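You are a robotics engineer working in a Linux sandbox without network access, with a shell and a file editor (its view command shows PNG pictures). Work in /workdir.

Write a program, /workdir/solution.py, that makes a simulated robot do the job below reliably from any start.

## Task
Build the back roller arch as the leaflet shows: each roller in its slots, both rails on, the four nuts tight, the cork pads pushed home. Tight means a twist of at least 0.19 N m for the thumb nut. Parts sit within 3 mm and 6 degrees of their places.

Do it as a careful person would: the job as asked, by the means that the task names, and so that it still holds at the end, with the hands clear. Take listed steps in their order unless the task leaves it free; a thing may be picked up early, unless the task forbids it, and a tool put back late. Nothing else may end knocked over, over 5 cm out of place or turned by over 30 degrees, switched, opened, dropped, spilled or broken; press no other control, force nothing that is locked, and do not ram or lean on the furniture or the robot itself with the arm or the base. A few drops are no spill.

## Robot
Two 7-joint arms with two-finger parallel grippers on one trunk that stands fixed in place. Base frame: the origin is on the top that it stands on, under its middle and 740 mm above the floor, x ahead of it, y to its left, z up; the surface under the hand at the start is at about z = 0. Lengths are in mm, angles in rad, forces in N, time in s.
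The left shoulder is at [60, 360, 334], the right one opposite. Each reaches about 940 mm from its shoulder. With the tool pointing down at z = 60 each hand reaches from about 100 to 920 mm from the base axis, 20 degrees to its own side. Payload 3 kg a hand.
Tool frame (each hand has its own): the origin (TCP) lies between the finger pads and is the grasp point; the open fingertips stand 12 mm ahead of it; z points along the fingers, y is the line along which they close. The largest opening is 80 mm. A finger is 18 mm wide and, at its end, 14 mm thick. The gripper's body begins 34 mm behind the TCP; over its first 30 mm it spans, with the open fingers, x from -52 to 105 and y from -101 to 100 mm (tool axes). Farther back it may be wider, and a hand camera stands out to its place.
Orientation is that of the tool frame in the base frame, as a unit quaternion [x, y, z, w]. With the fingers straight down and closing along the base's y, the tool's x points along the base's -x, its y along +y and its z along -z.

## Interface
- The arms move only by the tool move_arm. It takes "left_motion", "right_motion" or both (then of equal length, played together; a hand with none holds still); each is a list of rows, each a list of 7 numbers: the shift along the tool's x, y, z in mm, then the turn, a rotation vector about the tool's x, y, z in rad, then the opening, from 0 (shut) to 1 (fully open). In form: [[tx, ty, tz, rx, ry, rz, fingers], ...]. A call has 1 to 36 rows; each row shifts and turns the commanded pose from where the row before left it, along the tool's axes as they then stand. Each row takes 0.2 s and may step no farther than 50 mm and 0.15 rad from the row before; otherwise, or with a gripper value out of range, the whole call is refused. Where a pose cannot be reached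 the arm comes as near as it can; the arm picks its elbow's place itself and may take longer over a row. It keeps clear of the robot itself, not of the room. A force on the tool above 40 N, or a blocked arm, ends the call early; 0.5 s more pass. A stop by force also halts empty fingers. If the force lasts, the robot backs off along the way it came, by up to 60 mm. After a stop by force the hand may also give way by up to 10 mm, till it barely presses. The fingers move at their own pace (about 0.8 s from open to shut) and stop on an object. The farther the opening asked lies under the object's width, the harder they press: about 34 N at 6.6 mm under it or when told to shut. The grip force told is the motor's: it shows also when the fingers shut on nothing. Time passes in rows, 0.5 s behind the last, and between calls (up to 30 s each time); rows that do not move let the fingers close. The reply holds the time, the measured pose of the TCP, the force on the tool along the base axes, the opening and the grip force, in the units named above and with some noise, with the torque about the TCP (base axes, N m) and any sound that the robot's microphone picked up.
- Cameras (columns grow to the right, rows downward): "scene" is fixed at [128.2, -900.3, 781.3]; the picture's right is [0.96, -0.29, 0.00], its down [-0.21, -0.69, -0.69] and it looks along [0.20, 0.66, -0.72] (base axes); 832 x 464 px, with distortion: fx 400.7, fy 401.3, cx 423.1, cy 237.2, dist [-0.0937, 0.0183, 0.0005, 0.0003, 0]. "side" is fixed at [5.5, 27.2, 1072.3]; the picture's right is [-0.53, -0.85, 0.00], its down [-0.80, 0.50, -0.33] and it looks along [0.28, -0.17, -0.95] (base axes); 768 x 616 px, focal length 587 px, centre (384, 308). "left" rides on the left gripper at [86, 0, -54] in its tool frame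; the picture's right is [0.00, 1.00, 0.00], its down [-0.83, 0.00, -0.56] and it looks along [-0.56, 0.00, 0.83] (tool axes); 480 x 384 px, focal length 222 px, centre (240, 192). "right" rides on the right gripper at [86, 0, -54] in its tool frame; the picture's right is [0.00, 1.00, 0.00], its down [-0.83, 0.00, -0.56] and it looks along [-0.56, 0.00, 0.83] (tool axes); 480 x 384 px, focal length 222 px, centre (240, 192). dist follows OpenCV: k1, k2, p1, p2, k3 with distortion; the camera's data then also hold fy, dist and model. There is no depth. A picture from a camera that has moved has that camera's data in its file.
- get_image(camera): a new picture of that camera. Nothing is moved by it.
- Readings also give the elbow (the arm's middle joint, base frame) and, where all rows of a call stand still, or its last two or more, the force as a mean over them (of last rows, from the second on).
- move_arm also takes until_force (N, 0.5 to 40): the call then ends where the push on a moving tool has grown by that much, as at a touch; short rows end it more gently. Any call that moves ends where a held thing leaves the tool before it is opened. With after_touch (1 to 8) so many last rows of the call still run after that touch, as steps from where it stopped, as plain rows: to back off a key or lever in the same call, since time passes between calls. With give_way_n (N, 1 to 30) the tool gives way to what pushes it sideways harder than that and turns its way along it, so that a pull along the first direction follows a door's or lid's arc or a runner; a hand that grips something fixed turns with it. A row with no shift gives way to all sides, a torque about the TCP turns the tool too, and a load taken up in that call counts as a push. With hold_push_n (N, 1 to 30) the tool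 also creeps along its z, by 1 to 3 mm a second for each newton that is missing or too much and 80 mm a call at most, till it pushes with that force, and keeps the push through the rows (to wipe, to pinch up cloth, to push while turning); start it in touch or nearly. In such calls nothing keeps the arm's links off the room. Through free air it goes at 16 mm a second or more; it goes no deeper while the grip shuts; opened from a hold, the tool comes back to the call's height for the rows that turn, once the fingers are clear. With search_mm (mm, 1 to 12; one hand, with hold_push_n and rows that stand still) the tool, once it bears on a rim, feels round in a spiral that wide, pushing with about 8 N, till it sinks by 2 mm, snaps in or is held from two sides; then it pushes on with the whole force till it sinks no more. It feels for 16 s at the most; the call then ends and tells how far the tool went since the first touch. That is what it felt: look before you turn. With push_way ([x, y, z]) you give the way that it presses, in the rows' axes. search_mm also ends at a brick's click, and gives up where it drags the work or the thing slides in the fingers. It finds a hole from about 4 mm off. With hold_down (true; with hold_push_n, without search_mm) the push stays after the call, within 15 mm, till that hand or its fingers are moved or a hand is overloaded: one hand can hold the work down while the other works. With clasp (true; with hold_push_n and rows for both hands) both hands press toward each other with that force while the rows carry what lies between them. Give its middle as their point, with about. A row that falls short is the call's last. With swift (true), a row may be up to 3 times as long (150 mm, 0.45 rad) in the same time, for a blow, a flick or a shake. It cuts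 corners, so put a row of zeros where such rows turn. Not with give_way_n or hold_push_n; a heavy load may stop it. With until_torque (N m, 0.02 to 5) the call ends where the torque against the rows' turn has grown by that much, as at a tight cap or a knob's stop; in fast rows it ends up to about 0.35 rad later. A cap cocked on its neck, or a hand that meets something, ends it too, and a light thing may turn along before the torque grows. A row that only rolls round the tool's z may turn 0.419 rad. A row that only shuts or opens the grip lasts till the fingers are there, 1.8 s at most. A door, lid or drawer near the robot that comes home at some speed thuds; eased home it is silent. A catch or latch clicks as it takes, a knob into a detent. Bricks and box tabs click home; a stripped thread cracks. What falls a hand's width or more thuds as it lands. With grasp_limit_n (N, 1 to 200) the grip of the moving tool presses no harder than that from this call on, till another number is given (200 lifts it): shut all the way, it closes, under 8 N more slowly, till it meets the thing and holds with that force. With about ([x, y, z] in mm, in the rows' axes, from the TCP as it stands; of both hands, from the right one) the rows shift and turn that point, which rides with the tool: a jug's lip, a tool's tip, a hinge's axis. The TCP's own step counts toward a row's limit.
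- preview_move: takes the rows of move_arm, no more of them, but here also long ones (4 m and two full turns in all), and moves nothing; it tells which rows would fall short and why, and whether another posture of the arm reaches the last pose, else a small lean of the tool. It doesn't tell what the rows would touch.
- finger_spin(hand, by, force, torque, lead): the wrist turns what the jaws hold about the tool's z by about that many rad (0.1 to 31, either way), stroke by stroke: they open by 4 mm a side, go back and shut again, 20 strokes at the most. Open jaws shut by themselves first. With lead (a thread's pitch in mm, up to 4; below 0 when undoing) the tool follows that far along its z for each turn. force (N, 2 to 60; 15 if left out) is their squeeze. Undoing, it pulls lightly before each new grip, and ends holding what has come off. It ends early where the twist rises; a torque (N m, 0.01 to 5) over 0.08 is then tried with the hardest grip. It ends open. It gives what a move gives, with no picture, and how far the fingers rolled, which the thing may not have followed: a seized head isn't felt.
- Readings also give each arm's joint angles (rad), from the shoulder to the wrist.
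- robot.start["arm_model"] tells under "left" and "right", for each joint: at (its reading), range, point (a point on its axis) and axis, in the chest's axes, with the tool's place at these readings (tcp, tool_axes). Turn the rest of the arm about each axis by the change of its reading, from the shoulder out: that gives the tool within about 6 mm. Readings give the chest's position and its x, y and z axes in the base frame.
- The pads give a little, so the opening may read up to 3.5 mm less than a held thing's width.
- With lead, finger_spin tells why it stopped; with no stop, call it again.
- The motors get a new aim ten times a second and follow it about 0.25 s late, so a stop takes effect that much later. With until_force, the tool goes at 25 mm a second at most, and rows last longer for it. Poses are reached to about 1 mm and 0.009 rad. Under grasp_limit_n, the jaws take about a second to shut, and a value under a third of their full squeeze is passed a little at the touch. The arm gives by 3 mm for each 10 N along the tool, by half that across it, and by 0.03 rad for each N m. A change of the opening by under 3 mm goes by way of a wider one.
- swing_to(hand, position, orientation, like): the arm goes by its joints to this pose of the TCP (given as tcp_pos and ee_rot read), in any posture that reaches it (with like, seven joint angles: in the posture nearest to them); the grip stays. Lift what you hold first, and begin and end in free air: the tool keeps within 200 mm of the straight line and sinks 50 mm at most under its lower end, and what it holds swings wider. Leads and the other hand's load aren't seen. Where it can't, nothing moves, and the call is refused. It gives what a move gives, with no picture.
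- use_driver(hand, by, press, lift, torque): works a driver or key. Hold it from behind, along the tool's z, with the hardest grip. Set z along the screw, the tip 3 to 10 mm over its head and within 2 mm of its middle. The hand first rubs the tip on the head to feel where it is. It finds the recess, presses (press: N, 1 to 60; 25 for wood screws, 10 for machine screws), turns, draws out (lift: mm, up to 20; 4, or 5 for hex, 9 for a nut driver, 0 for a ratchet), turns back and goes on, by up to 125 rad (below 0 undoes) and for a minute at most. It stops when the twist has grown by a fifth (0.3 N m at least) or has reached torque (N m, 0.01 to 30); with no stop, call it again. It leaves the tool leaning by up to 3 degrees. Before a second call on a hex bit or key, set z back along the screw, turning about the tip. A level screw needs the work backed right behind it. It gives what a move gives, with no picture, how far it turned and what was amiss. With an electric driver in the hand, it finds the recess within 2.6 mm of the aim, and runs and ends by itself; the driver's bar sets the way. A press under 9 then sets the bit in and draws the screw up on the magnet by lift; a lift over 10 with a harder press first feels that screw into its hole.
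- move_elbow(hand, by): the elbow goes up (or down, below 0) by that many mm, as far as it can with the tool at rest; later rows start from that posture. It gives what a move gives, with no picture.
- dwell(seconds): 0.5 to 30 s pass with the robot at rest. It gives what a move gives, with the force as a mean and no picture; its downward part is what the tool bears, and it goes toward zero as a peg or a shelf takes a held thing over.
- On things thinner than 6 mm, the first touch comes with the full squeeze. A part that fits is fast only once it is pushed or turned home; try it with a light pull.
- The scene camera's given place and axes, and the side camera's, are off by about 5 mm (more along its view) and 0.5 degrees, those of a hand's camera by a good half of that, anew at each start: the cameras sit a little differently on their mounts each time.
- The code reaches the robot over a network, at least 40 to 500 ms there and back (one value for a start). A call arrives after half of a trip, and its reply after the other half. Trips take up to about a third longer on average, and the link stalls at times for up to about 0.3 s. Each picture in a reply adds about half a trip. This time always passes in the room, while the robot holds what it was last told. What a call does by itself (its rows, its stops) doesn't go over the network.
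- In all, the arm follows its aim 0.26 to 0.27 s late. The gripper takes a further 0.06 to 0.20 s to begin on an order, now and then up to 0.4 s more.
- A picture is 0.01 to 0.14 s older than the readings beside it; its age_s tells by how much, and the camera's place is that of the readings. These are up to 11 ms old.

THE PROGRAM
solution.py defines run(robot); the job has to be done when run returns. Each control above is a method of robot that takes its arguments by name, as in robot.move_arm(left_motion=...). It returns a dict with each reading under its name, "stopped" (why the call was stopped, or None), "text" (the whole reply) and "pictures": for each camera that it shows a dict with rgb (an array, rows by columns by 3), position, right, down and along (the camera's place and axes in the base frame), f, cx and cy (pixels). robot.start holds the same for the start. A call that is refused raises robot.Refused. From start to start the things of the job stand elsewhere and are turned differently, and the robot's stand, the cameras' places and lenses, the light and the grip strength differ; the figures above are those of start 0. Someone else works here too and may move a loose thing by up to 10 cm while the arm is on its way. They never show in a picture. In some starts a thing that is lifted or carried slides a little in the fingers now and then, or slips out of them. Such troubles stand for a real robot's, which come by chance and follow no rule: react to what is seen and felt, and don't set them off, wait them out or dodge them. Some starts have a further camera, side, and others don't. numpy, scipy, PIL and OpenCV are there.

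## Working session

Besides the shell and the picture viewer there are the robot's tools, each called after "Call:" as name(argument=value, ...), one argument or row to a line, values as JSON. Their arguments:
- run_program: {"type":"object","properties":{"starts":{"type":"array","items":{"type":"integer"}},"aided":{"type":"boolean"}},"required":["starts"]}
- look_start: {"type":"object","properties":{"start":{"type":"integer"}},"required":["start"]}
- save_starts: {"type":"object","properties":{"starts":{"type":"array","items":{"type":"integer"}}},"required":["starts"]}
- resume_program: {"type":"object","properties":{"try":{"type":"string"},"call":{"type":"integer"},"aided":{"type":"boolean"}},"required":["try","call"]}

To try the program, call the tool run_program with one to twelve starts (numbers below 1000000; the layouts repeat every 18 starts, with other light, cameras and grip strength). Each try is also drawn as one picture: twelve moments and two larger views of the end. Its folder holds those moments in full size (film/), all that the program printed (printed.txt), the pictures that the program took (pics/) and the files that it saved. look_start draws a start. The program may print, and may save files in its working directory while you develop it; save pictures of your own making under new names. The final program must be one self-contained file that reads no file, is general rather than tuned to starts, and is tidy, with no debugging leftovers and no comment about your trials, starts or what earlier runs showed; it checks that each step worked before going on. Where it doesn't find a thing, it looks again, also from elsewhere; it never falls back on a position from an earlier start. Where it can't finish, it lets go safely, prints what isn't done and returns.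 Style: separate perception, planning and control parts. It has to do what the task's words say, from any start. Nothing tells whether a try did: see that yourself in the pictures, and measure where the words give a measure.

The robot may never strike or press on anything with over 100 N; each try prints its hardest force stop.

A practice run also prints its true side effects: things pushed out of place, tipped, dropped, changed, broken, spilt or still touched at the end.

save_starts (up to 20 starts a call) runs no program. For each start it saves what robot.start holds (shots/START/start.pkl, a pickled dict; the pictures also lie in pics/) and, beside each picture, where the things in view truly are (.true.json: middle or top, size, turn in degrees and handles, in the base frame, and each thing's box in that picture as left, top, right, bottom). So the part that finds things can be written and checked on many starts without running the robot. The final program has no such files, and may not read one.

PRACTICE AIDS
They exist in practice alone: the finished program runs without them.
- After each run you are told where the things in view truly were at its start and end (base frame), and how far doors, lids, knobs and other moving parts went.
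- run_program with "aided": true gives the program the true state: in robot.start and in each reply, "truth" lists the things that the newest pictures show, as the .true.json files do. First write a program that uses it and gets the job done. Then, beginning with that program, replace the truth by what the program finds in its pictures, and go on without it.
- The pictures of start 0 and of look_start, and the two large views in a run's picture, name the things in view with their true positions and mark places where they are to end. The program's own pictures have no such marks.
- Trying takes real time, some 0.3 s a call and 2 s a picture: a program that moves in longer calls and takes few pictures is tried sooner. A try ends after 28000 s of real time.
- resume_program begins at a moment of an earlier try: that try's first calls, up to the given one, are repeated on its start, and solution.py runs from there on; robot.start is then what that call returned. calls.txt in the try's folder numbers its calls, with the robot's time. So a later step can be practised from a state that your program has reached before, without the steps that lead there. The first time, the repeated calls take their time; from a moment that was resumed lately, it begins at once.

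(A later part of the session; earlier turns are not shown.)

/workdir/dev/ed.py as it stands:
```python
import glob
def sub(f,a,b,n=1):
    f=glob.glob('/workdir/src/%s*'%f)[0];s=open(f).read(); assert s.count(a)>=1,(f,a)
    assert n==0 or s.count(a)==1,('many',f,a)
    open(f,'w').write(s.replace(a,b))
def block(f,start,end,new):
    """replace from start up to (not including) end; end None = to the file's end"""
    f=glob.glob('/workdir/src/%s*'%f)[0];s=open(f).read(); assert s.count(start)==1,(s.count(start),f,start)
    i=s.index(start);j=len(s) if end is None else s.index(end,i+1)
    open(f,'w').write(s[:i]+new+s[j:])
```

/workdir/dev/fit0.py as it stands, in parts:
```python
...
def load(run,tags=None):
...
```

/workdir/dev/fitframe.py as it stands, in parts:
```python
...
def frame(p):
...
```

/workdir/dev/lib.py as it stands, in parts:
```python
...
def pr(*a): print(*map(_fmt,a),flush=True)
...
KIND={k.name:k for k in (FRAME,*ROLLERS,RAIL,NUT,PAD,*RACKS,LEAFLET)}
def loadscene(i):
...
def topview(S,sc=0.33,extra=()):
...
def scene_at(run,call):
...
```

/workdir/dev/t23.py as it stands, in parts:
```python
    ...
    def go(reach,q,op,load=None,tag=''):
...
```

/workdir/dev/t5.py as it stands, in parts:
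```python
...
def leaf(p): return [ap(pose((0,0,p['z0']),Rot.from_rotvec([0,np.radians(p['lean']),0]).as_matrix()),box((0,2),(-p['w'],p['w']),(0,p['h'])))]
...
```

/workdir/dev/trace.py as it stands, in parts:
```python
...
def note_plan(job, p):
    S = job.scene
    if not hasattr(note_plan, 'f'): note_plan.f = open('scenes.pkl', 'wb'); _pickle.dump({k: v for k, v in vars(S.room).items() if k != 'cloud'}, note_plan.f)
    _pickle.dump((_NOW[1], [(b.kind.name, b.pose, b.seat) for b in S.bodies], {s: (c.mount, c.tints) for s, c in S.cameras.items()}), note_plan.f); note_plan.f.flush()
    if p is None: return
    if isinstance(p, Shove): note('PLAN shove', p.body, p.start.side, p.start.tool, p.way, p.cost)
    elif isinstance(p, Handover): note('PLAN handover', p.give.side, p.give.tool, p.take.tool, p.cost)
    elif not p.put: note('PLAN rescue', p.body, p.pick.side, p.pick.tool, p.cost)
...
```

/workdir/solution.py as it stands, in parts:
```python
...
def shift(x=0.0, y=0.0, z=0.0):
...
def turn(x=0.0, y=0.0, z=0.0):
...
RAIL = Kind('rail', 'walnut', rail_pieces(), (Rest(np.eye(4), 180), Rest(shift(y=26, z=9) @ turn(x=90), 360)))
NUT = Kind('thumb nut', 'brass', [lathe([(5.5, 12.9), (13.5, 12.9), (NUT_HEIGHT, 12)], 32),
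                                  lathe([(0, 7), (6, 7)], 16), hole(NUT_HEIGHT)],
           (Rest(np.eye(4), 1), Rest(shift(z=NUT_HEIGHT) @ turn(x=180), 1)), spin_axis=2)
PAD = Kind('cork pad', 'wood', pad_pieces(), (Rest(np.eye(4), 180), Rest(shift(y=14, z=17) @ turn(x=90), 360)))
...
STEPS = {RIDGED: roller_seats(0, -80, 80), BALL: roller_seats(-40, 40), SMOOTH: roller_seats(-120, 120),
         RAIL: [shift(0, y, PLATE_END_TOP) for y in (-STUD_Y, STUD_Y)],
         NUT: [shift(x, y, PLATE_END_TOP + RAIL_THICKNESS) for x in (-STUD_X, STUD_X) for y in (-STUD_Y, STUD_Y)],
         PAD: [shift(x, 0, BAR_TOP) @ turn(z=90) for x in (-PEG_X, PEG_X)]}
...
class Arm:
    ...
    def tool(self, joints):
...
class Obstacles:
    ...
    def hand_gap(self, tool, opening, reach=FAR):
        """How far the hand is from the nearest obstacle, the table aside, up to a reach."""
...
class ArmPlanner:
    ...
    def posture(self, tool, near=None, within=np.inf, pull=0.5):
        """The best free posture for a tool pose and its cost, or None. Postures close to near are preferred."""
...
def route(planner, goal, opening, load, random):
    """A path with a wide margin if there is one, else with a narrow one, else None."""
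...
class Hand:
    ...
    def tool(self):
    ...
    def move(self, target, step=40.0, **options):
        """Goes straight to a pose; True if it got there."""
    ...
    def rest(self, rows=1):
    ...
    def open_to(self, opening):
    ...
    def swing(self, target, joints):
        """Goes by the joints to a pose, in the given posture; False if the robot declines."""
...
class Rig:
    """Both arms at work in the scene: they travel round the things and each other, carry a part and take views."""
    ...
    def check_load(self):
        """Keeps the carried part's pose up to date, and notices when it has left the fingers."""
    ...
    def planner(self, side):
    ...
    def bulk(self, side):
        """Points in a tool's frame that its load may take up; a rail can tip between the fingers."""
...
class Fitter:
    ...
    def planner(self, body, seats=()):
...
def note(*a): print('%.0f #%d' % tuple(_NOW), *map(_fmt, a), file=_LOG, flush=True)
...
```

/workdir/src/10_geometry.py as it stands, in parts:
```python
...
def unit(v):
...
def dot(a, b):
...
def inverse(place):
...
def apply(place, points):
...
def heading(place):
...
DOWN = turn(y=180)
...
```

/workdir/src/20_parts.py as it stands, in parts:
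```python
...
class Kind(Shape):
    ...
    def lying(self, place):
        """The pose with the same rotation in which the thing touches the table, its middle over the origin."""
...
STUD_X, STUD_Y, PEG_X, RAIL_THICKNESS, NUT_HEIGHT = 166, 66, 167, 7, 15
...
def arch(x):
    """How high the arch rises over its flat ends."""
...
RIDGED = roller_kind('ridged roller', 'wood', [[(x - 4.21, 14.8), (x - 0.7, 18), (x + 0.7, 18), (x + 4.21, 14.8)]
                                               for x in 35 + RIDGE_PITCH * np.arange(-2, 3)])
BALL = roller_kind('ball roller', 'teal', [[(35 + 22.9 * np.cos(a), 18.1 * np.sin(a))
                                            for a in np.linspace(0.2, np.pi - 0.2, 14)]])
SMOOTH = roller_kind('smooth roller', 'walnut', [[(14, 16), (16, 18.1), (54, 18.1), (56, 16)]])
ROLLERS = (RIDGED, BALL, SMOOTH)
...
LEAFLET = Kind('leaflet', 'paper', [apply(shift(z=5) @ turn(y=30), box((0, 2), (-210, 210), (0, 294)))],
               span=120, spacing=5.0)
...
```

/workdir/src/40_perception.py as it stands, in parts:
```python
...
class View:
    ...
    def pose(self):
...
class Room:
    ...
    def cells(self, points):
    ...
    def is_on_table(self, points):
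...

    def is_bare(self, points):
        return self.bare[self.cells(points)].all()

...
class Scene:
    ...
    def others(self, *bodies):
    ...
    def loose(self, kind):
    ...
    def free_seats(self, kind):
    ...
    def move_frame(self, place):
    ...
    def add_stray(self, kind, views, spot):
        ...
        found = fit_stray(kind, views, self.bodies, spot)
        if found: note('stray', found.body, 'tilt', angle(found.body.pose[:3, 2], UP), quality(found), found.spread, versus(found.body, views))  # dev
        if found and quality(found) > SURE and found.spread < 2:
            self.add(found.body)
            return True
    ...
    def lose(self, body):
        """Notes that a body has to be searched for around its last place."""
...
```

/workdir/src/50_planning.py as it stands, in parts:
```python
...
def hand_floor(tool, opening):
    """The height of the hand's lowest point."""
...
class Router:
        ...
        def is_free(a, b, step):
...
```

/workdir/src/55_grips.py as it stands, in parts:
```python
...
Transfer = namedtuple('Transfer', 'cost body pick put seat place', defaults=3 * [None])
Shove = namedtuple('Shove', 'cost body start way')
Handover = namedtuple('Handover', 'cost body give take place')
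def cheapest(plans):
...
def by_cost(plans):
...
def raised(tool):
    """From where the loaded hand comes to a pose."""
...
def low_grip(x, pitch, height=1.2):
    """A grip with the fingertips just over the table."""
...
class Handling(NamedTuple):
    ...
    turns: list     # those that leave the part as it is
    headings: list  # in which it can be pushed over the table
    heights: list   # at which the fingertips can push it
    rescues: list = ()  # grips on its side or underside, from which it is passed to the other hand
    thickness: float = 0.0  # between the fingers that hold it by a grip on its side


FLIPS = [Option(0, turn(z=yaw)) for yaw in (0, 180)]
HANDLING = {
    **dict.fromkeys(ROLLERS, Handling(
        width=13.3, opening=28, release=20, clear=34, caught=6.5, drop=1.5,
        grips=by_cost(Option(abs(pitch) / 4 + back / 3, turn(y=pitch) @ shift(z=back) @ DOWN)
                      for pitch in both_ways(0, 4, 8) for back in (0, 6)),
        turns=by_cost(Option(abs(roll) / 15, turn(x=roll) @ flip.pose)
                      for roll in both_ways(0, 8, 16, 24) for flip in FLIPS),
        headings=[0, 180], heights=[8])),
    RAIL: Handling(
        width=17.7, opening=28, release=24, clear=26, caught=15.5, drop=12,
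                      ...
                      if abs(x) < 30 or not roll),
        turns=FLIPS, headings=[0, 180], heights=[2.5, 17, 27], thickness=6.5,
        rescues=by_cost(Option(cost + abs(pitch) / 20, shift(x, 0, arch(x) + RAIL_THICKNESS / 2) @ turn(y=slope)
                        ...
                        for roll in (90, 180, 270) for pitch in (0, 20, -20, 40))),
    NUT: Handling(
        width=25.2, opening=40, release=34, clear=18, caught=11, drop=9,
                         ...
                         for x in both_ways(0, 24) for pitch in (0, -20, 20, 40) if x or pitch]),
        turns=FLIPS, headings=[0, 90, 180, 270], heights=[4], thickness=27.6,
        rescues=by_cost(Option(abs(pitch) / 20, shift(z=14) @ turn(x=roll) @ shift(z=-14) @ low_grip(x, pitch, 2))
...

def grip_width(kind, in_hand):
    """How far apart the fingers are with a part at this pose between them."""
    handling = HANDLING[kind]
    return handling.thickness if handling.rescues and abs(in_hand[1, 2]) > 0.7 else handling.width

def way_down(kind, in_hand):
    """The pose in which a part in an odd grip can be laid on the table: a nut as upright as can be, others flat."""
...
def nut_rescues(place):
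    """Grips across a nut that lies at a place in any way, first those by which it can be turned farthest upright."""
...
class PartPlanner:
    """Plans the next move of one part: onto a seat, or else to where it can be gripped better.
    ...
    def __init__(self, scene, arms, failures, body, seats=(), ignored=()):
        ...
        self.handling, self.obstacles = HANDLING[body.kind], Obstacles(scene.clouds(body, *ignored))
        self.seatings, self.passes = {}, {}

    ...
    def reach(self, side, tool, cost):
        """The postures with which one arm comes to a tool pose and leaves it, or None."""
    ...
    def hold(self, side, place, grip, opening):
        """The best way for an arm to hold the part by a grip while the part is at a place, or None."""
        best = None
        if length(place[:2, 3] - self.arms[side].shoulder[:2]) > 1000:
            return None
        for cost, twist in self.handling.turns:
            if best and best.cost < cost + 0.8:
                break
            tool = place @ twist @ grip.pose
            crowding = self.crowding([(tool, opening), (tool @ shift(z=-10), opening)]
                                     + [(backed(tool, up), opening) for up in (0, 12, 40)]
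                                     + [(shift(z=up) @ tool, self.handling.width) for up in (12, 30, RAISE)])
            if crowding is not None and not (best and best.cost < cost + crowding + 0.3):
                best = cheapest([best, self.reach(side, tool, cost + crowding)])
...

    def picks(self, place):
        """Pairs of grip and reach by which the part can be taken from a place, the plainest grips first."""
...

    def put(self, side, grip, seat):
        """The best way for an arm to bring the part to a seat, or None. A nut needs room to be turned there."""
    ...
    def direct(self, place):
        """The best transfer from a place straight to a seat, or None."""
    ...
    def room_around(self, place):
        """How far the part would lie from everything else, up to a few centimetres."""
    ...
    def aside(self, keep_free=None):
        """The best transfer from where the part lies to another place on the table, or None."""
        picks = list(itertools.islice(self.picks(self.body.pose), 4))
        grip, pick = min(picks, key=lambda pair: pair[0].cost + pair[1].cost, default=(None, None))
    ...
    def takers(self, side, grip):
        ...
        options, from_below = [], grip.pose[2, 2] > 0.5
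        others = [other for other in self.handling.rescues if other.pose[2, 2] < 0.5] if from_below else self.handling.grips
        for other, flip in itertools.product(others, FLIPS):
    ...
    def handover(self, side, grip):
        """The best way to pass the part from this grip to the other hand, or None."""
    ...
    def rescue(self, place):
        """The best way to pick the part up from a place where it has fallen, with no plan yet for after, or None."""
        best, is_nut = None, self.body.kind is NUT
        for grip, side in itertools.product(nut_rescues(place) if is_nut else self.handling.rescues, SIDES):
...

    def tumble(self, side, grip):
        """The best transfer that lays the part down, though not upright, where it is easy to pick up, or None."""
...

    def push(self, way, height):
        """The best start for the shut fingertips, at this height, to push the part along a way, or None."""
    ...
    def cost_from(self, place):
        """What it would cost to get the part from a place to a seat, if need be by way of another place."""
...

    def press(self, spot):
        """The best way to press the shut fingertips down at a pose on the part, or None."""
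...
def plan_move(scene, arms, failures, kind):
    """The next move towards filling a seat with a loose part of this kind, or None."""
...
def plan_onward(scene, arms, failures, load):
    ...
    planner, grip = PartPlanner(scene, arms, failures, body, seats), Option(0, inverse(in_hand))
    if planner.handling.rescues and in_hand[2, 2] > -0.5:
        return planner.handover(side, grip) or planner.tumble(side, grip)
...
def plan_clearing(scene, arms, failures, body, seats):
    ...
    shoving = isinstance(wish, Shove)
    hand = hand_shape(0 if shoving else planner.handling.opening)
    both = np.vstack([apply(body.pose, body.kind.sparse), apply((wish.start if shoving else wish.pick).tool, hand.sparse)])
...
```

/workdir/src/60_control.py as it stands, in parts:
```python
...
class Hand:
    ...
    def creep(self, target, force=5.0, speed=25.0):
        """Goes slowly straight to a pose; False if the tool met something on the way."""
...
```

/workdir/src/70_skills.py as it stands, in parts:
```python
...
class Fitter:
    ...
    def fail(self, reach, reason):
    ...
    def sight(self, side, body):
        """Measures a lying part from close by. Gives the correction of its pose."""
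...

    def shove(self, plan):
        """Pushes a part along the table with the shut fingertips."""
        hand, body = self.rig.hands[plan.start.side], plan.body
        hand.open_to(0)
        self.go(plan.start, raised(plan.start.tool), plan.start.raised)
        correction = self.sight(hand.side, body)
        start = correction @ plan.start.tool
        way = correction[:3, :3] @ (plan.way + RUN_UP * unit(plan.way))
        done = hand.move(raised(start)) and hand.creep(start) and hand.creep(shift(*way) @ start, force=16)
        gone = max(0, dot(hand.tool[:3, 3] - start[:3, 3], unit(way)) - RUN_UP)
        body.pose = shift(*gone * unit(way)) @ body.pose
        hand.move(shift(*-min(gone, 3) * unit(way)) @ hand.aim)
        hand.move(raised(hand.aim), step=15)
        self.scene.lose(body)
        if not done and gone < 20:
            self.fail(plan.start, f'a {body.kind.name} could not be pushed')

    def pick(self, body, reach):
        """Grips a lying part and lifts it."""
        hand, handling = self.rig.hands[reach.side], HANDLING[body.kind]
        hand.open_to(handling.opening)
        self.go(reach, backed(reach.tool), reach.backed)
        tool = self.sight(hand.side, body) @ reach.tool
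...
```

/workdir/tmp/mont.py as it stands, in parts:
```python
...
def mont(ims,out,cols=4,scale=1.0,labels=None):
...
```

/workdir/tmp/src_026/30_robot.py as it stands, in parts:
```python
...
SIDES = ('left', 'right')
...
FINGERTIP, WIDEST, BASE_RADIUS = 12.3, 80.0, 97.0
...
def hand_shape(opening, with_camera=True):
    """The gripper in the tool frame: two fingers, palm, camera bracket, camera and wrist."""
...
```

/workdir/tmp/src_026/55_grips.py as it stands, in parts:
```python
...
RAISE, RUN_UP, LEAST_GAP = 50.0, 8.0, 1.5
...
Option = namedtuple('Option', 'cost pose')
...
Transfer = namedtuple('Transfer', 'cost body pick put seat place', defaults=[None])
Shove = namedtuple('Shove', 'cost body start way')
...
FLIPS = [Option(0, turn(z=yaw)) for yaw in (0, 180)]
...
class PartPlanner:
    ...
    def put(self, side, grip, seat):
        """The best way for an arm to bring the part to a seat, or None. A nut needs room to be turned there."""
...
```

View /workdir/tmp/m.png

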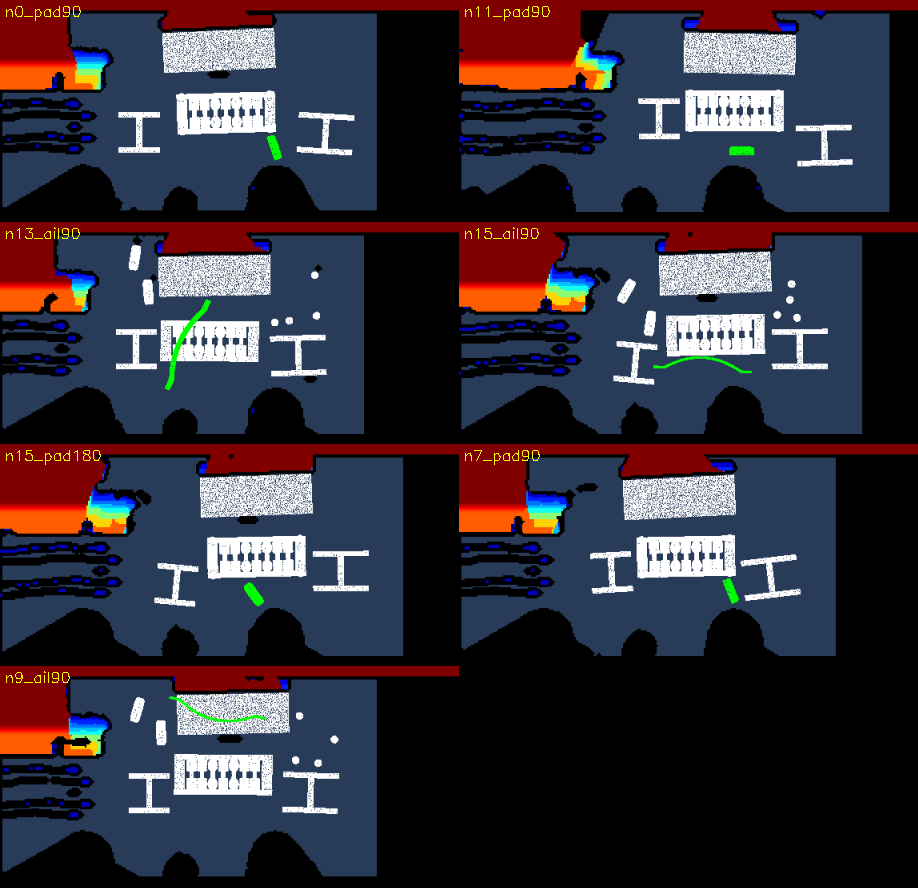

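```bash
cd /workdir; cat build.sh; cat > dev/droplab.py <<'E'

# ---- practice only: lets go of carried parts on purpose ----
_SKIP = SKIPKINDS
_DROPS = DROPCOUNTS
for _k in _SKIP: del STEPS[_k]
_rng = [None]
_travel = Rig.travel
def _dropping_travel(self, side, tool, joints):
    if _rng[0] is None: _rng[0] = np.random.default_rng(int(abs(self.link.robot.start['left_tcp_pos'][0]) * 10 + abs(self.link.robot.start['left_force'][0]) * 10))
    rng, hand = _rng[0], self.hands[side]
    if self.load and self.load.side == side and _DROPS.get(self.load.body.kind, 0) > 0 and self.load.in_hand[2, 2] < -0.95 and hand.tool[2, 3] < 130 and rng.random() < 0.8:
        path = route(self.planner(side), joints, hand.gap, self.bulk(side), self.random)
        if path:
            _DROPS[self.load.body.kind] -= 1
            nodes = [hand.joints] + path; u = rng.random() * min(len(path), 2) * (rng.random() < 0.8)
            for q in path[:int(u)] + [nodes[int(u)] + (u % 1) * (nodes[int(u) + 1] - nodes[int(u)])]:
                hand.swing(self.arms[side].tool(q), q)
            if self.load.body.kind in (PAD, RAIL, NUT) and hand.tool[2, 3] > 50:
                t = shift(z=max(0, 130 - hand.tool[2, 3])) @ hand.aim @ turn(x=rng.choice([-1, 1]) * rng.uniform(20, 50))
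                P = self.planner(side)
                if P.obstacles.hand_gap(t, 40) > 20 and P.posture(t, within=1.0): hand.move(t)
            note('FORCED DROP', self.load.body.kind.name, hand.tool)
            hand.open_to(75); hand.rest(3); hand.open_to(0)
            self.check_load()
    return _travel(self, side, tool, joints)
Rig.travel = _dropping_travel
E
cat > dev/lab.sh <<'E'
#!/bin/bash
# lab.sh "skip tuple" "drops dict"
cd /workdir; sed "s/SKIPKINDS/$1/; s/DROPCOUNTS/$2/" dev/droplab.py > tmp/lab.py; ./build.sh tmp/lab.py
E
chmod +x dev/lab.sh; dev/lab.sh "(*ROLLERS, NUT)" "{RAIL: 3, PAD: 3}"; python3 -m py_compile solution.py
```

```text
#!/bin/bash
# usage: build.sh [final | extra files...]
cd /workdir
if [ "$1" = final ]; then cat src/*.py | grep -v '# dev$' | sed 's/Refused as refusal:/Refused:/' > solution.py
else cat src/*.py "$@" dev/trace.py > solution.py; fi
python3 -m py_compile solution.py && wc -l solution.py; rm -rf __pycache__
2641 solution.py
```

Call:
run_program(
  starts=[100,101],
  aided=true,
)

```text
start 100: the program ran to its end; ended at 408 s after 220 calls; force stops 0; side effects: none; picture: runs/027_start100/film.png
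truly, at the start (base frame, mm): arch frame middle [328.0, -157.0, 37.0], turned -90.0 degrees; smooth roller middle [303.0, 130.0, 24.0], turned -92.0 degrees; ridged roller middle [330.0, 284.0, 18.0], turned -93.0 degrees; ball roller middle [310.0, -429.0, 24.0], turned -88.0 degrees; ridged roller middle [312.0, -485.0, 24.0], turned -88.0 degrees; ball roller middle [145.0, 26.0, 17.0], turned 177.0 degrees; ridged roller middle [317.0, -597.0, 24.0], turned -88.0 degrees; smooth roller middle [437.0, -679.0, 18.0], turned 83.0 degrees; curved rail middle [220.0, -180.0, 26.0], turned -89.0 degrees; cork pad middle [426.0, 162.0, 14.0], turned -175.0 degrees; curved rail middle [473.0, -182.0, 26.0], turned -90.0 degrees; cork pad middle [551.0, 100.0, 14.0], turned 85.0 degrees; thumb nut middle [617.0, -449.0, 8.0], turned -165.0 degrees; thumb nut middle [84.0, -475.0, 8.0], turned -131.0 degrees; thumb nut middle [418.0, -376.0, 8.0], turned -176.0 degrees; thumb nut middle [461.0, -468.0, 8.0], turned 25.0 degrees
truly, at the end (base frame, mm): arch frame middle [328.0, -156.0, 37.0], turned -90.0 degrees; smooth roller middle [303.0, 130.0, 24.0], turned -92.0 degrees; ridged roller middle [330.0, 284.0, 18.0], turned -93.0 degrees; ball roller middle [310.0, -429.0, 24.0], turned -88.0 degrees; ridged roller middle [312.0, -485.0, 24.0], turned -88.0 degrees; ball roller middle [145.0, 26.0, 17.0], turned 177.0 degrees; ridged roller middle [317.0, -597.0, 24.0], turned -88.0 degrees; smooth roller middle [437.0, -679.0, 18.0], turned 83.0 degrees; curved rail middle [262.0, -156.0, 56.0], turned 90.0 degrees; cork pad middle [328.0, -323.0, 40.0], turned -90.0 degrees; curved rail middle [394.0, -156.0, 56.0], turned -90.0 degrees; cork pad middle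 [328.0, 11.0, 40.0], turned -90.0 degrees; thumb nut middle [617.0, -449.0, 8.0], turned -165.0 degrees; thumb nut middle [84.0, -475.0, 8.0], turned -131.0 degrees; thumb nut middle [418.0, -376.0, 8.0], turned -176.0 degrees; thumb nut middle [461.0, -468.0, 8.0], turned 25.0 degrees
The arch is built.

start 101: the program ran to its end; ended at 887 s after 389 calls; force stops 0; side effects: none; picture: runs/027_start101/film.png
truly, at the start (base frame, mm): arch frame middle [356.0, -357.0, 37.0], turned -90.0 degrees; smooth roller middle [326.0, -71.0, 24.0], turned -90.0 degrees; ridged roller middle [326.0, -15.0, 24.0], turned -90.0 degrees; ball roller middle [224.0, -614.0, 24.0], turned -88.0 degrees; ridged roller middle [225.0, -669.0, 24.0], turned -88.0 degrees; ball roller middle [326.0, -128.0, 24.0], turned -90.0 degrees; ridged roller middle [301.0, -885.0, 18.0], turned -77.0 degrees; smooth roller middle [461.0, -736.0, 18.0], turned 2.0 degrees; curved rail middle [189.0, -342.0, 26.0], turned -85.0 degrees; cork pad middle [356.0, 67.0, 14.0], turned -138.0 degrees; curved rail middle [458.0, -430.0, 26.0], turned -90.0 degrees; cork pad middle [517.0, -81.0, 14.0], turned -116.0 degrees; thumb nut middle [388.0, -615.0, 8.0], turned -157.0 degrees; thumb nut middle [405.0, -667.0, 8.0], turned -37.0 degrees; thumb nut middle [163.0, -563.0, 8.0], turned 179.0 degrees; thumb nut middle [617.0, -639.0, 8.0], turned 97.0 degrees
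truly, at the end (base frame, mm): arch frame middle [356.0, -357.0, 37.0], turned -90.0 degrees; smooth roller middle [326.0, -71.0, 24.0], turned -90.0 degrees; ridged roller middle [326.0, -15.0, 24.0], turned -90.0 degrees; ball roller middle [224.0, -614.0, 24.0], turned -88.0 degrees; ridged roller middle [225.0, -669.0, 24.0], turned -88.0 degrees; ball roller middle [326.0, -128.0, 24.0], turned -90.0 degrees; ridged roller middle [301.0, -885.0, 18.0], turned -77.0 degrees; smooth roller middle [461.0, -736.0, 18.0], turned 2.0 degrees; curved rail middle [189.0, -342.0, 26.0], turned -85.0 degrees; cork pad middle [356.0, 67.0, 14.0], turned -138.0 degrees; curved rail middle [488.0, -253.0, 26.0], turned -88.0 degrees; cork pad middle [582.0, -108.0, 14.0], turned -116.0 degrees; thumb nut middle [388.0, -615.0, 8.0], turned -157.0 degrees; thumb nut middle [405.0, -667.0, 8.0], turned -37.0 degrees; thumb nut middle [617.0, -639.0, 8.0], turned 97.0 degrees; long roller rest middle [226.0, -697.0, 16.0], turned -88.0 degrees
Setback: something has been moved.
Setback: a rail slipped out of the fingers.
Setback: no way was found to fetch a rail.
Setback: no way was found to fetch a rail.
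Setback: no way was found to fetch a rail.
Setback: no way was found to fetch a rail.
Setback: no way was found to fetch a rail.
Setback: no way was found to fetch a rail.
Setback: no way was found to fetch a rail.
Setback: no way was found to fetch a rail.
Setback: no way was found to fetch a rail.
Setback: no way was found to fetch a rail.
Not done: 2 x rail, 2 x cork pad.
```

```bash
cd /workdir; cat > dev/ev.sh <<'E'
#!/bin/bash
for d in /workdir/runs/$1; do echo "== $(basename $d)"; grep -E "DROP|SETBACK|stray|PLAN|${2:-Traceback}" $d/log.txt | cut -d' ' -f2- | sed -E 's/ roller//; s/thumb //; s/cork //; s/ -?0.0 -?0.0>/>/g; s/  */ /g; s/Transfer //; s/(<|[0-9] |\|)(-?[0-9]+)\.[0-9]+/\1\2/g; s/(<|[0-9] |\|)(-?[0-9]+)\.[0-9]+([ |>])/\1\2\3/g; s/ slipped.*/ slipped/' | awk '{k=$0; sub(/^#[0-9]+/,"",k); if(k!=p) print; p=k}' | cut -c1-${W:-130}; done
E
chmod +x dev/ev.sh; sed -i "s/quality(found), found.spread, versus(found.body, views))  # dev/'q%.2f' % quality(found), 's%.1f' % found.spread, versus(found.body, views))  # dev/" src/40_perception.py; dev/ev.sh "027*"
```

```text
== 027_start100
#51 PLAN rail<472 -182 0|-90> right <472 -160 53|89 0 -6> -> [ 0. 66.] <393 -134 95|90 -0 -6> 6.05
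#89 PLAN rail<220 -179 0|-89> left <217 -157 53|90 -0 -21> -> [ 0. -66.] <264 -178 95|-89 -0 -21> 10.51
#142 PLAN pad<551 100 0|-5> left <527 102 13|-5> -> [-167. 0.] <351 10 43|180> 3.97
#179 PLAN pad<426 161 -0|-84> right <428 136 15|95 -20 -0> -> [167. 0.] <353 -323 45|180 -20 0> 8.51
== 027_start101
#52 PLAN pad<517 -80 0|-26> left <517 -80 14|-26> -> aside <60 -150 17|-150> 26.23
#57 SETBACK something has been moved
#78 stray pad<581 -108 0|-25> tilt 0.00 0 0 ERR [-0.1 0. 0.2] yaw 0.4 tilt 0
#78 PLAN shove rail<458 -429 0|-90> right <460 -558 41|-0 15 -0> [ 1.59 239 -0. ] 15.78
#105 stray rail<457 -193 0|-89> tilt 0.00 0 0 ERR [ 0.6 -0. 0. ] yaw 0.4 tilt 0
#105 PLAN rail<457 -193 0|-89> right <457 -133 47|90> -> [ 0. -66.] <422 -296 89|90> 3.70
#118 FORCED DROP rail <457 -205 260|90 0 39>
#122 SETBACK a rail slipped
#138 stray rail<487 -253 51|91 -2 -0> tilt 177.38 0 0 ERR [-0. 0.6 -0] yaw -0.4 tilt 177
#138 SETBACK no way was found to fetch a rail
```

```bash
cd /workdir/dev; cat > t50.py <<'E'
from lib import *
run,call,name=sys.argv[1],int(sys.argv[2]),sys.argv[3]
S=scene_at(run,call);arms=loadscene(0)[1];F={s:[] for s in SIDES};K=KIND[name]
cv2.imwrite('../tmp/m.png',topview(S,0.5,[b.cloud for b in S.loose(K)]))
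for b in S.loose(K):
    P=PartPlanner(S,arms,F,b,S.free_seats(K));pr(b,P.room_around(b.pose))
    for n,f in (('direct',lambda:P.direct(b.pose)),('aside',P.aside),('rescue',lambda:P.rescue(b.pose)),('shove',P.shove)):
        t=time.time();p=f();pr('  ',n,p and p.cost,time.time()-t)
    for d in (-240,-120,-40,40,120,240):
        m=b.pose@shift(d);w=m[:3,3]-b.pose[:3,3]
        pr(d,P.room_around(m),P.cost_from(m),[bool(P.push(w,h)) for h in P.handling.heights])
E
python3 t50.py 027_start101 138 rail
```

```text
rail<188.6 -341.8 0.0|-85.0 0.0 0.0> 19.24
   direct None 2.58
   aside None 0.04
   rescue None 0.01
   shove None 7.71
-240 30.00 2.72 [False False False]
-120 21.27 2.76 [False False False]
-40 19.50 inf [False True False]
40 19.27 inf [True True True]
120 3.25 16.98 [True False False]
240 0.81 8.75 [False False False]
rail<487.9 -253.6 51.6|91.6 -2.6 -0.1> 2.39
   direct None 2.01
   aside None 0.01
   rescue None 0.02
   shove None 40.86
-240 1.27 15.24 [False False False]
-120 9.48 15.27 [False False False]
-40 4.35 17.24 [False False False]
40 0.95 inf [True True True]
120 1.06 inf [False True True]
240 1.25 inf [False False False]
```

View /workdir/tmp/m.png

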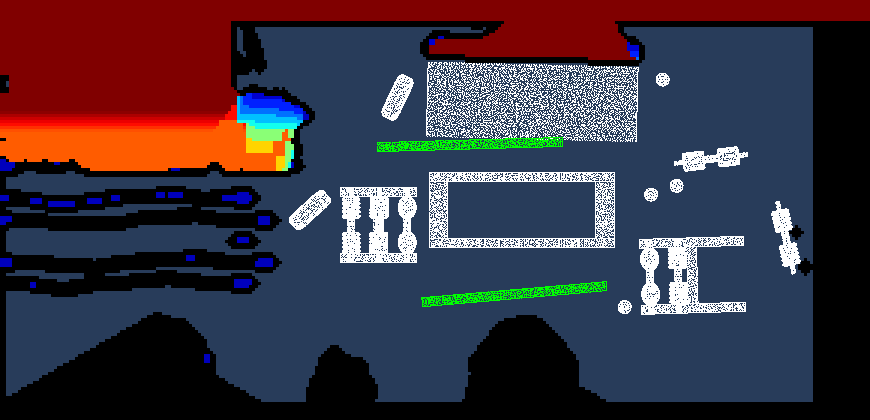

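```bash
cd /workdir; cat > tmp/e5.py <<'E'
import sys; sys.path.insert(0,'/workdir/dev')
from ed import *
sub('55',"Shove = namedtuple('Shove', 'cost body start way')","Shove = namedtuple('Shove', 'cost body start way opening')")
block('55','    headings: list  # in which','FLIPS = ','''    headings: list  # in which it can be pushed over the table
    heights: list   # at which the fingertips can push it
    ends: list = ()         # at which it can be pinched to drag it
    rescues: list = ()      # grips on its side or underside, from which it is passed to the other hand
    thickness: float = 0.0  # between the fingers that hold it by a grip on its side


def rescues(x, z, slope, depth, pitches, cost=0.0):
    """Grips on the sides and the underside of a part, about a point that lies so high over the table then."""
    return [Option(cost + abs(pitch) / 20 + abs(lean) / 5,
                   shift(x, 0, z) @ turn(y=slope) @ turn(x=roll) @ shift(z=abs(lean) / 2 - depth)
                   @ low_grip(0, pitch, 1.5) @ turn(x=lean))
            for roll in (90, 180, 270) for pitch in pitches for lean in both_ways(0, 10)]


''')
sub('55',"headings=[0, 180], heights=[8])),","headings=[0, 180], heights=[8], ends=[(x, 0, 0) for x in both_ways(68)])),")
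block('55',"        turns=FLIPS, headings=[0, 180], heights=[2.5, 17, 27]","    NUT: Handling(",'''        turns=FLIPS, headings=[0, 180], heights=[2.5, 17, 27], ends=[(x, 0, 3) for x in both_ways(170)], thickness=6.5,
        rescues=by_cost(grip for x in both_ways(55, 90) for grip in rescues(
            x, arch(x) + RAIL_THICKNESS / 2, 0.237 * x, 9, (0, 20, -20, 40), abs(x) / 18 - 3))),
''')
block('55',"        turns=FLIPS, headings=[0, 90, 180, 270]","\n\ndef grip_width",'''        turns=FLIPS, headings=[0, 90, 180, 270], heights=[4], ends=[(x, 0, 14) for x in both_ways(34)], thickness=27.6,
        rescues=by_cost(grip for x, pitches in ((26, (0, 20, 40)), (-26, (-20, -33)), (0, (0,)))
                        for grip in rescues(x, 14, 0, 13, pitches)))}
''')
block('55','    def push(self, way, height):','    def press(self, spot):','''    def pushes(self, direction):
        """Tool poses from which the shut fingertips can push the part in a direction, the plainest first."""
        cloud, facing = self.body.cloud, turn(z=np.degrees(np.arctan2(direction[1], direction[0])))
        behind = self.body.middle - (self.body.kind.radius + 60) * direction
        for cost, (attitude, height) in by_cost(Option(cost + height / 6, (attitude, height))
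                                                for cost, attitude in PUSHING for height in self.handling.heights):
            tool = shift(*behind[:2], height - hand_floor(attitude, 0)) @ facing @ attitude
            for _ in range(25):
                local = apply(inverse(tool), cloud)
                gaps = hand_shape(0).gaps(local)
                tool = shift(*gaps.min() * direction) @ tool
                if gaps.min() < 0.3:
                    if local[np.argmin(gaps), 2] > -20:
                        yield Option(cost, shift(*-RUN_UP * direction) @ tool)
                    break

    def pinches(self):
        """Tool poses in which the fingers have room to pinch an end of the part, the plainest first."""
        found = []
        for end, flip, pitch, lean in itertools.product(self.handling.ends, FLIPS, (0, 20, -20, 40), both_ways(0, 10)):
            tool = (shift(*apply(self.body.pose, end)) @ turn(z=heading(self.body.pose)) @ flip.pose
                    @ turn(y=pitch) @ turn(x=lean) @ DOWN @ shift(z=-5))
            tool = shift(z=max(0, 1.2 - hand_floor(tool, self.handling.opening))) @ tool
            crowding = self.crowding([(shift(z=up) @ tool, self.handling.opening) for up in (0, 20, RAISE)])
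            if crowding is not None and apply(inverse(tool) @ self.body.pose, end)[2] < FINGERTIP - 1:
                found.append(Option(4 + abs(pitch) / 20 + abs(lean) / 5 + crowding, tool))
        return by_cost(found)

    def cost_from(self, place):
        """What it would cost to get the part from a place to a seat, if need be by way of another place."""
        if self.body.has_fallen:
            return onward.cost if (onward := self.rescue(place)) else np.inf
        if onward := self.direct(place):
            return onward.cost
        picks = () if self.body.kind is RAIL else self.picks(place)
        return next((10 + grip.cost + pick.cost for grip, pick in picks), np.inf)

    def can_slide_to(self, place):
        """Whether the part has room at a place; it may go on touching things if it does so now."""
        points = apply(place, self.body.kind.sparse)
        if not self.scene.room.is_on_table(points):
            return False
        room = self.room_around(place)
        return room > 5 or (room > self.room_around(self.body.pose) - 2 and self.scene.room.is_free(points)
                            and all(other.gaps(points).min() > -2.5 for other in self.others))

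    def shoves(self, direction, starts, opening, worth):
        """Ever cheaper ways to slide the part in a direction, to places from which it costs less than worth."""
        onward = lru_cache(None)(lambda distance: self.cost_from(shift(*distance * direction) @ self.body.pose))
        distances = list(itertools.takewhile(lambda distance: self.can_slide_to(shift(*distance * direction) @ self.body.pose),
                                             range(20, 300, 20)))
        least, lowest = np.inf, np.inf
        for cost, start in starts if distances else ():
            if cost > lowest + 2:
                return
            crowding = self.crowding([(start, 0), (raised(start), 0)])
            firsts = [first for side in SIDES if crowding is not None and (first := self.reach(side, start, cost))]
            for distance in distances if firsts else ():
                end = shift(*(distance + RUN_UP) * direction) @ start
                here = self.crowding([(shift(*-10 * direction) @ end, 0), (end, opening), (raised(end), opening)])
                if here is None:
                    break
                crowding = max(crowding, here)
                for first in firsts:
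                    total = 4 + distance / 50 + (first.cost + crowding) / 2 + 10 * (self.body.kind in ROLLERS)
                    if total + 2 < least and onward(distance) < min(worth, least - total):
                        last = self.reach(first.side, end, 0)
                        if last and np.abs(first.raised - last.raised).max() < 1:
                            total += onward(distance) + last.cost / 4
                            least, lowest = min(least, total), min(lowest, first.cost + crowding)
                            yield Shove(total, self.body, first, distance * direction, opening)

    def shove(self):
        """The best push or drag along the table after which the part can be fetched, or None."""
        def direction(yaw):
            return turn(z=heading(self.body.pose) + yaw)[:3, 0]

        worth = self.cost_from(self.body.pose) - 3
        best = cheapest(way for yaw in self.handling.headings
                        for way in self.shoves(direction(yaw), self.pushes(direction(yaw)), 0, worth))
        if (not best or best.cost > 20) and (pinches := self.pinches()):
            best = cheapest([best] + [way for yaw in (180, *both_ways(0, 10, 40, 90, 140, 170))
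                                      for way in self.shoves(direction(yaw), pinches, self.handling.opening, worth)])
        return best

''')
sub('55',"HANDLING = {\n",'''PUSHING = [Option(abs(tilt) / 10 + abs(lean) / 20 + (lean > 0) + yaw % 90 / 15,
                  turn(x=tilt) @ turn(y=lean) @ turn(z=yaw) @ DOWN @ shift(z=-FINGERTIP))
           for tilt in both_ways(0, 15, 30, 45) for lean in (0, -15, -35, 15) for yaw in (90, 270, 0, 180, 45, 135, 225, 315)]
HANDLING = {
''')
sub('55',"        self.seatings, self.passes = {}, {}","        self.others, self.seatings, self.passes = scene.others(body, *ignored), {}, {}")
sub('55',"hand = hand_shape(0 if shoving else planner.handling.opening)","hand = hand_shape(wish.opening if shoving else planner.handling.opening)")
sub('55',"others = [other for other in self.handling.rescues if other.pose[2, 2] < 0.5] if from_below else self.handling.grips","others = [one for one in self.handling.rescues if abs(one.pose[2, 2]) < 0.1] if from_below else self.handling.grips")
sub('40','''    def is_bare(self''','''    def is_free(self, points):
        return not self.heights[self.cells(points)].any()

    def is_bare(self''')
block('70','    def shove(self, plan):','    def pick(','''    def shove(self, plan):
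        """Slides a part along the table: pushed by the shut fingertips, or pinched at one end."""
        hand, body = self.rig.hands[plan.start.side], plan.body
        hand.open_to(plan.opening)
        self.go(plan.start, raised(plan.start.tool), plan.start.raised)
        correction = self.sight(hand.side, body)
        start = correction @ plan.start.tool
        way = correction[:3, :3] @ (plan.way + RUN_UP * unit(plan.way))
        done = hand.move(raised(start)) and hand.creep(start)
        if done:
            hand.open_to(0)
            done = hand.creep(shift(*way) @ start, force=16)
            hand.open_to(plan.opening)
        gone = max(0, dot(hand.tool[:3, 3] - start[:3, 3], unit(way)) - RUN_UP)
        body.pose = shift(*gone * unit(way)) @ body.pose
        hand.move(shift(*-min(gone, 3) * unit(way)) @ hand.aim)
        hand.move(raised(hand.aim), step=15)
        self.scene.lose(body)
        if not done and gone < 20:
            self.fail(plan.start, f'a {body.kind.name} could not be slid along')

''')
E
python3 tmp/e5.py; sed -i "s/p.way, p.cost)/p.way.round(), p.opening, p.cost)/" dev/trace.py; cd dev; sed -i '/for d in (-240/,$d' t50.py; python3 t50.py 027_start101 138 rail; cat t23.py all.sh
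```

```text
rail<188.6 -341.8 0.0|-85.0 0.0 0.0> 19.24
   direct None 1.52
   aside None 0.03
   rescue None 0.03
   shove 11.10 9.72
rail<487.9 -253.6 51.6|91.6 -2.6 -0.1> 2.39
   direct None 1.71
   aside None 0.01
   rescue None 0.07
   shove 22.33 138.41
from lib import *
# offline: plans with routes
rnd=np.random.default_rng(0)
for i in map(int,sys.argv[1:]):
    S,arms=loadscene(i);out=[];t00=time.time();Q={'left':np.array([0.85,0.39,0.18,1.89,0.08,0.94,0.97]),'right':PARKED};RT=[0,0,0]
    def trav(side,q,op,load=None,tag=''):
        t0=time.time();L=np.zeros((0,3))
        if load:
            L=np.vstack([apply(turn(y=p)@load[1],load[0].kind.sparse) for p in ((0,-6,6) if load[0].kind is RAIL else (0,))]);L=L[thinned(L,8)]
        P=ArmPlanner(arms[side],Q[side],Obstacles(S.clouds(*(load[:1] if load else ()))),arms[OTHER[side]],Q[OTHER[side]])
        for m in (40.,25.,14.):
            R=Router(P,q,op,L,m);p=R.path(rnd)
            if p: break
        RT[0]+=time.time()-t0;RT[1]+=1;RT[2]+=len(p or ())
        if not p: out.append('[NOROUTE %s%s %.0f %.0f %s]'%(side[0],tag,R.ends[0][1],R.ends[1][1],R.arm_gaps.round()))
        if not p: pickle.dump((arms,side,dict(Q),q,op,L,S.clouds(*(load[:1] if load else ()))),open(f'/workdir/tmp/nr_{i}_{len(out)}_{side[0]}{tag}.pkl','wb'))
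        elif m<40 or len(p)>4: out.append('[%s%s m%.0f n%d]'%(side[0],tag,m,len(p)))
        if p: Q[side]=q
        return p
    def go(reach,q,op,load=None,tag=''):
        o=OTHER[reach.side];pp=PARKED
        if np.abs(pp-Q[o]).max()>0.25 and not trav(o,pp,30,tag='park'):
            trav(reach.side,PARKED,op,load,'own');trav(o,pp,30,tag='park2');Q[o]=pp
        trav(reach.side,q,op,load,tag);Q[reach.side]=q
    for kind,seats in STEPS.items():
        seats=list(seats);n=0;out.append('|'+kind.name[:3])
        while seats and S.loose(kind) and n<10:
            t0=time.time();p=plan_move(S,arms,{s:[] for s in SIDES},kind);n+=1;dt=time.time()-t0;tt='(%.0fs)'%dt if dt>20 else ''
            if p is None:
                b=S.loose(kind)[0];out.append('NONE%s'%b.middle[:2].round().astype(int)+tt);b.seat=seats.pop();b.pose=S.frame.pose@b.seat;continue
            if isinstance(p,Shove):
                out.append('sh%s%.0f'%(p.start.side[0],length(p.way))+tt);go(p.start,p.start.raised,0);p.body.pose=shift(*p.way)@p.body.pose;continue
            H=HANDLING[p.body.kind];out.append('%s%s%.0f'%('as' if p.seat is None else '',p.pick.side[0],p.cost)+tt)
            go(p.pick,p.pick.backed,H.opening,None,'pick');Q[p.pick.side]=p.pick.raised
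            go(p.put,p.put.raised,H.width,(p.body,inverse(p.pick.tool)@p.body.pose),'put');Q[p.put.side]=p.put.backed
            if p.seat is None: p.body.pose=p.place
            else: p.body.seat=p.seat;p.body.pose=S.frame.pose@p.seat;seats=[s for s in seats if s is not p.seat]
    print(i,*out,'%.0fs routes %.0fs %d %d'%(time.time()-t00,*RT),flush=True)
#!/bin/bash
cd /workdir/dev; (python3 $1 0 1 2 3 4 5 6 7 8 > /tmp/a.txt 2>&1 &  python3 $1 9 10 11 12 13 14 15 16 17 > /tmp/b.txt 2>&1; wait); cat /tmp/a.txt /tmp/b.txt
```

```bash
cd /workdir; cat > tmp/e6.py <<'E'
import sys; sys.path.insert(0,'/workdir/dev')
from ed import *
sub('55','''            tool = place @ twist @ grip.pose
            crowding''','''            tool = place @ twist @ grip.pose
            if self.crowding([(tool, opening)]) is None:
                continue
            crowding''')
block('55','    def picks(self, place):','    def put(','''    def picks(self, place, grips):
        """Pairs of grip and reach by which the part can be taken from a place, in the order of the grips."""
        return ((grip, pick) for grip in grips for side in SIDES
                if (pick := self.hold(side, place, grip, self.handling.opening)))

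    def grips_at(self, place):
        """The grips that suit the way in which the part has fallen."""
        if self.body.kind is NUT:
            return nut_rescues(place)
        return [grip for grip in by_cost([*self.handling.grips, *self.handling.rescues]) if (place @ grip.pose)[2, 2] < -0.5]

''')
sub('55',"self.picks(self.body.pose), 4)","self.picks(self.body.pose, self.handling.grips), 4)")
block('55','''        best, is_nut = None''','    def tumble(','''        best = None
        for grip, pick in itertools.islice(self.picks(place, self.grips_at(place)), 6):
            cost = 10 + grip.cost + pick.cost / 2
            if needs_handover(self.body.kind, grip):
                if best and best.cost < cost + 5:
                    continue
                cost += handover.cost / 3 if (handover := self.handover(pick.side, grip)) else 12
            best = cheapest([best, Transfer(cost, self.body, pick)])
        return best

''')
sub('55','''def way_down(''','''def needs_handover(kind, grip):
    return bool(HANDLING[kind].rescues) and grip.pose[2, 2] > -0.5


def way_down(''')
sub('55',"if planner.handling.rescues and in_hand[2, 2] > -0.5:","if needs_handover(body.kind, grip):")
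block('55','''        if self.body.has_fallen:
            return onward''','    def can_slide_to(','''        if self.body.has_fallen:
            grips = self.grips_at(place)
        elif onward := self.direct(place):
            return onward.cost
        else:
            grips = () if self.body.kind is RAIL else self.handling.grips
        return next((10 + grip.cost + pick.cost for grip, pick in self.picks(place, grips)), np.inf)

''')
E
python3 tmp/e6.py; cd dev; python3 t50.py 027_start101 138 rail | grep shove
cat > t51.py <<'E'
from lib import *
# coverage: is there a first move for a part dropped near its own place or on the way to the frame?
import collections
res=[];T0=time.time();rng=np.random.default_rng(int(sys.argv[1]))
while time.time()-T0<float(sys.argv[2]):
    i=int(rng.integers(18));kind=[RIDGED,SMOOTH,BALL,NUT,NUT,PAD,RAIL][rng.integers(7)];roll=int(rng.choice(kind.rolls))
    S,arms=loadscene(i);F={s:[] for s in SIDES}
    for k in STEPS:
        L=S.loose(k);rng.shuffle(L)
        for b,seat in list(zip(L,STEPS[k]))[:len(L)-(k is kind)]: b.seat=seat
        if k is kind: break
    S.move_frame(S.frame.pose);b=S.loose(kind)[0];P=PartPlanner(S,arms,F,b);p0=b.pose;goal=(S.frame.pose@S.free_seats(kind)[0])[:2,3]
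    for _ in range(500):
        far=rng.random()<0.5
        xy=p0[:2,3]+(goal-p0[:2,3])*rng.random()*far+rng.normal(0,(70 if far else 20)*(2 if kind in ROLLERS else 1),2)
        b.pose=shift(*xy)@turn(z=heading(p0)+rng.normal(0,60 if far or kind is NUT else 6)+180*rng.integers(2))@kind.lying(turn(x=roll))
        inside=np.all(np.abs(apply(inverse(S.frame.pose),b.middle)[:2])<(185,75));leaf=S.loose(LEAFLET)[0];q=apply(inverse(leaf.pose),b.cloud)
        if P.room_around(b.pose)>2 and S.room.is_on_table(b.cloud) and S.room.is_free(b.cloud) and not inside and not ((q[:,0]>0)&(abs(q[:,1])<210)).any(): break
    t0=time.time();p=plan_move(S,arms,F,kind);dt=time.time()-t0
    res.append((kind.name,type(p).__name__,dt))
    if not p:
        tag='%s_%d_%s%d'%(sys.argv[1],len(res),kind.name[-3:],roll);cv2.imwrite('../tmp/n%s.png'%tag,topview(S,0.33,[b.cloud])[:,90:])
        pickle.dump((i,[(x.kind.name,x.pose,x.seat) for x in S.bodies],kind.name),open('../tmp/n%s.pkl'%tag,'wb'))
for k in sorted({r[:2] for r in res}): ts=[r[2] for r in res if r[:2]==k];print(k,len(ts),'%.0f/%.0fs'%(np.mean(ts),max(ts)),end='; ')
E
rm ../tmp/n[0-9]*_*.png; (python3 t51.py 1 400 > ../tmp/a.txt 2>&1 &  python3 t51.py 2 400 >../tmp/b.txt 2>&1; wait); cat ../tmp/a.txt ../tmp/b.txt;  python3 -c "
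from lib import *
fs=sorted(glob.glob('../tmp/n[0-9]*_*.png'));mont([cv2.imread(f) for f in fs[:12]],'../tmp/m.png',3,0.75,[f[7:-4] for f in fs])"
```

```text
   shove 11.10 12.73
   shove 18.38 10.21
('ball roller', 'NoneType') 1 13/13s; ('ball roller', 'Shove') 2 14/20s; ('ball roller', 'Transfer') 12 2/10s; ('cork pad', 'NoneType') 2 3/4s; ('cork pad', 'Shove') 2 2/3s; ('cork pad', 'Transfer') 11 1/1s; ('rail', 'NoneType') 1 20/20s; ('rail', 'Shove') 2 8/12s; ('rail', 'Transfer') 10 4/16s; ('ridged roller', 'NoneType') 1 8/8s; ('ridged roller', 'Shove') 2 4/6s; ('ridged roller', 'Transfer') 8 1/2s; ('smooth roller', 'NoneType') 1 6/6s; ('smooth roller', 'Shove') 2 14/16s; ('smooth roller', 'Transfer') 10 1/2s; ('thumb nut', 'NoneType') 3 5/6s; ('thumb nut', 'Shove') 1 5/5s; ('thumb nut', 'Transfer') 21 7/49s; ('ball roller', 'NoneType') 1 15/15s; ('ball roller', 'Transfer') 10 1/2s; ('cork pad', 'Shove') 1 3/3s; ('cork pad', 'Transfer') 9 1/1s; ('rail', 'NoneType') 1 17/17s; ('rail', 'Shove') 5 8/11s; ('rail', 'Transfer') 5 1/3s; ('ridged roller', 'Shove') 2 5/8s; ('ridged roller', 'Transfer') 8 2/11s; ('smooth roller', 'Shove') 3 10/13s; ('smooth roller', 'Transfer') 11 3/19s; ('thumb nut', 'Shove') 3 18/43s; ('thumb nut', 'Transfer') 18 9/42s; 
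```

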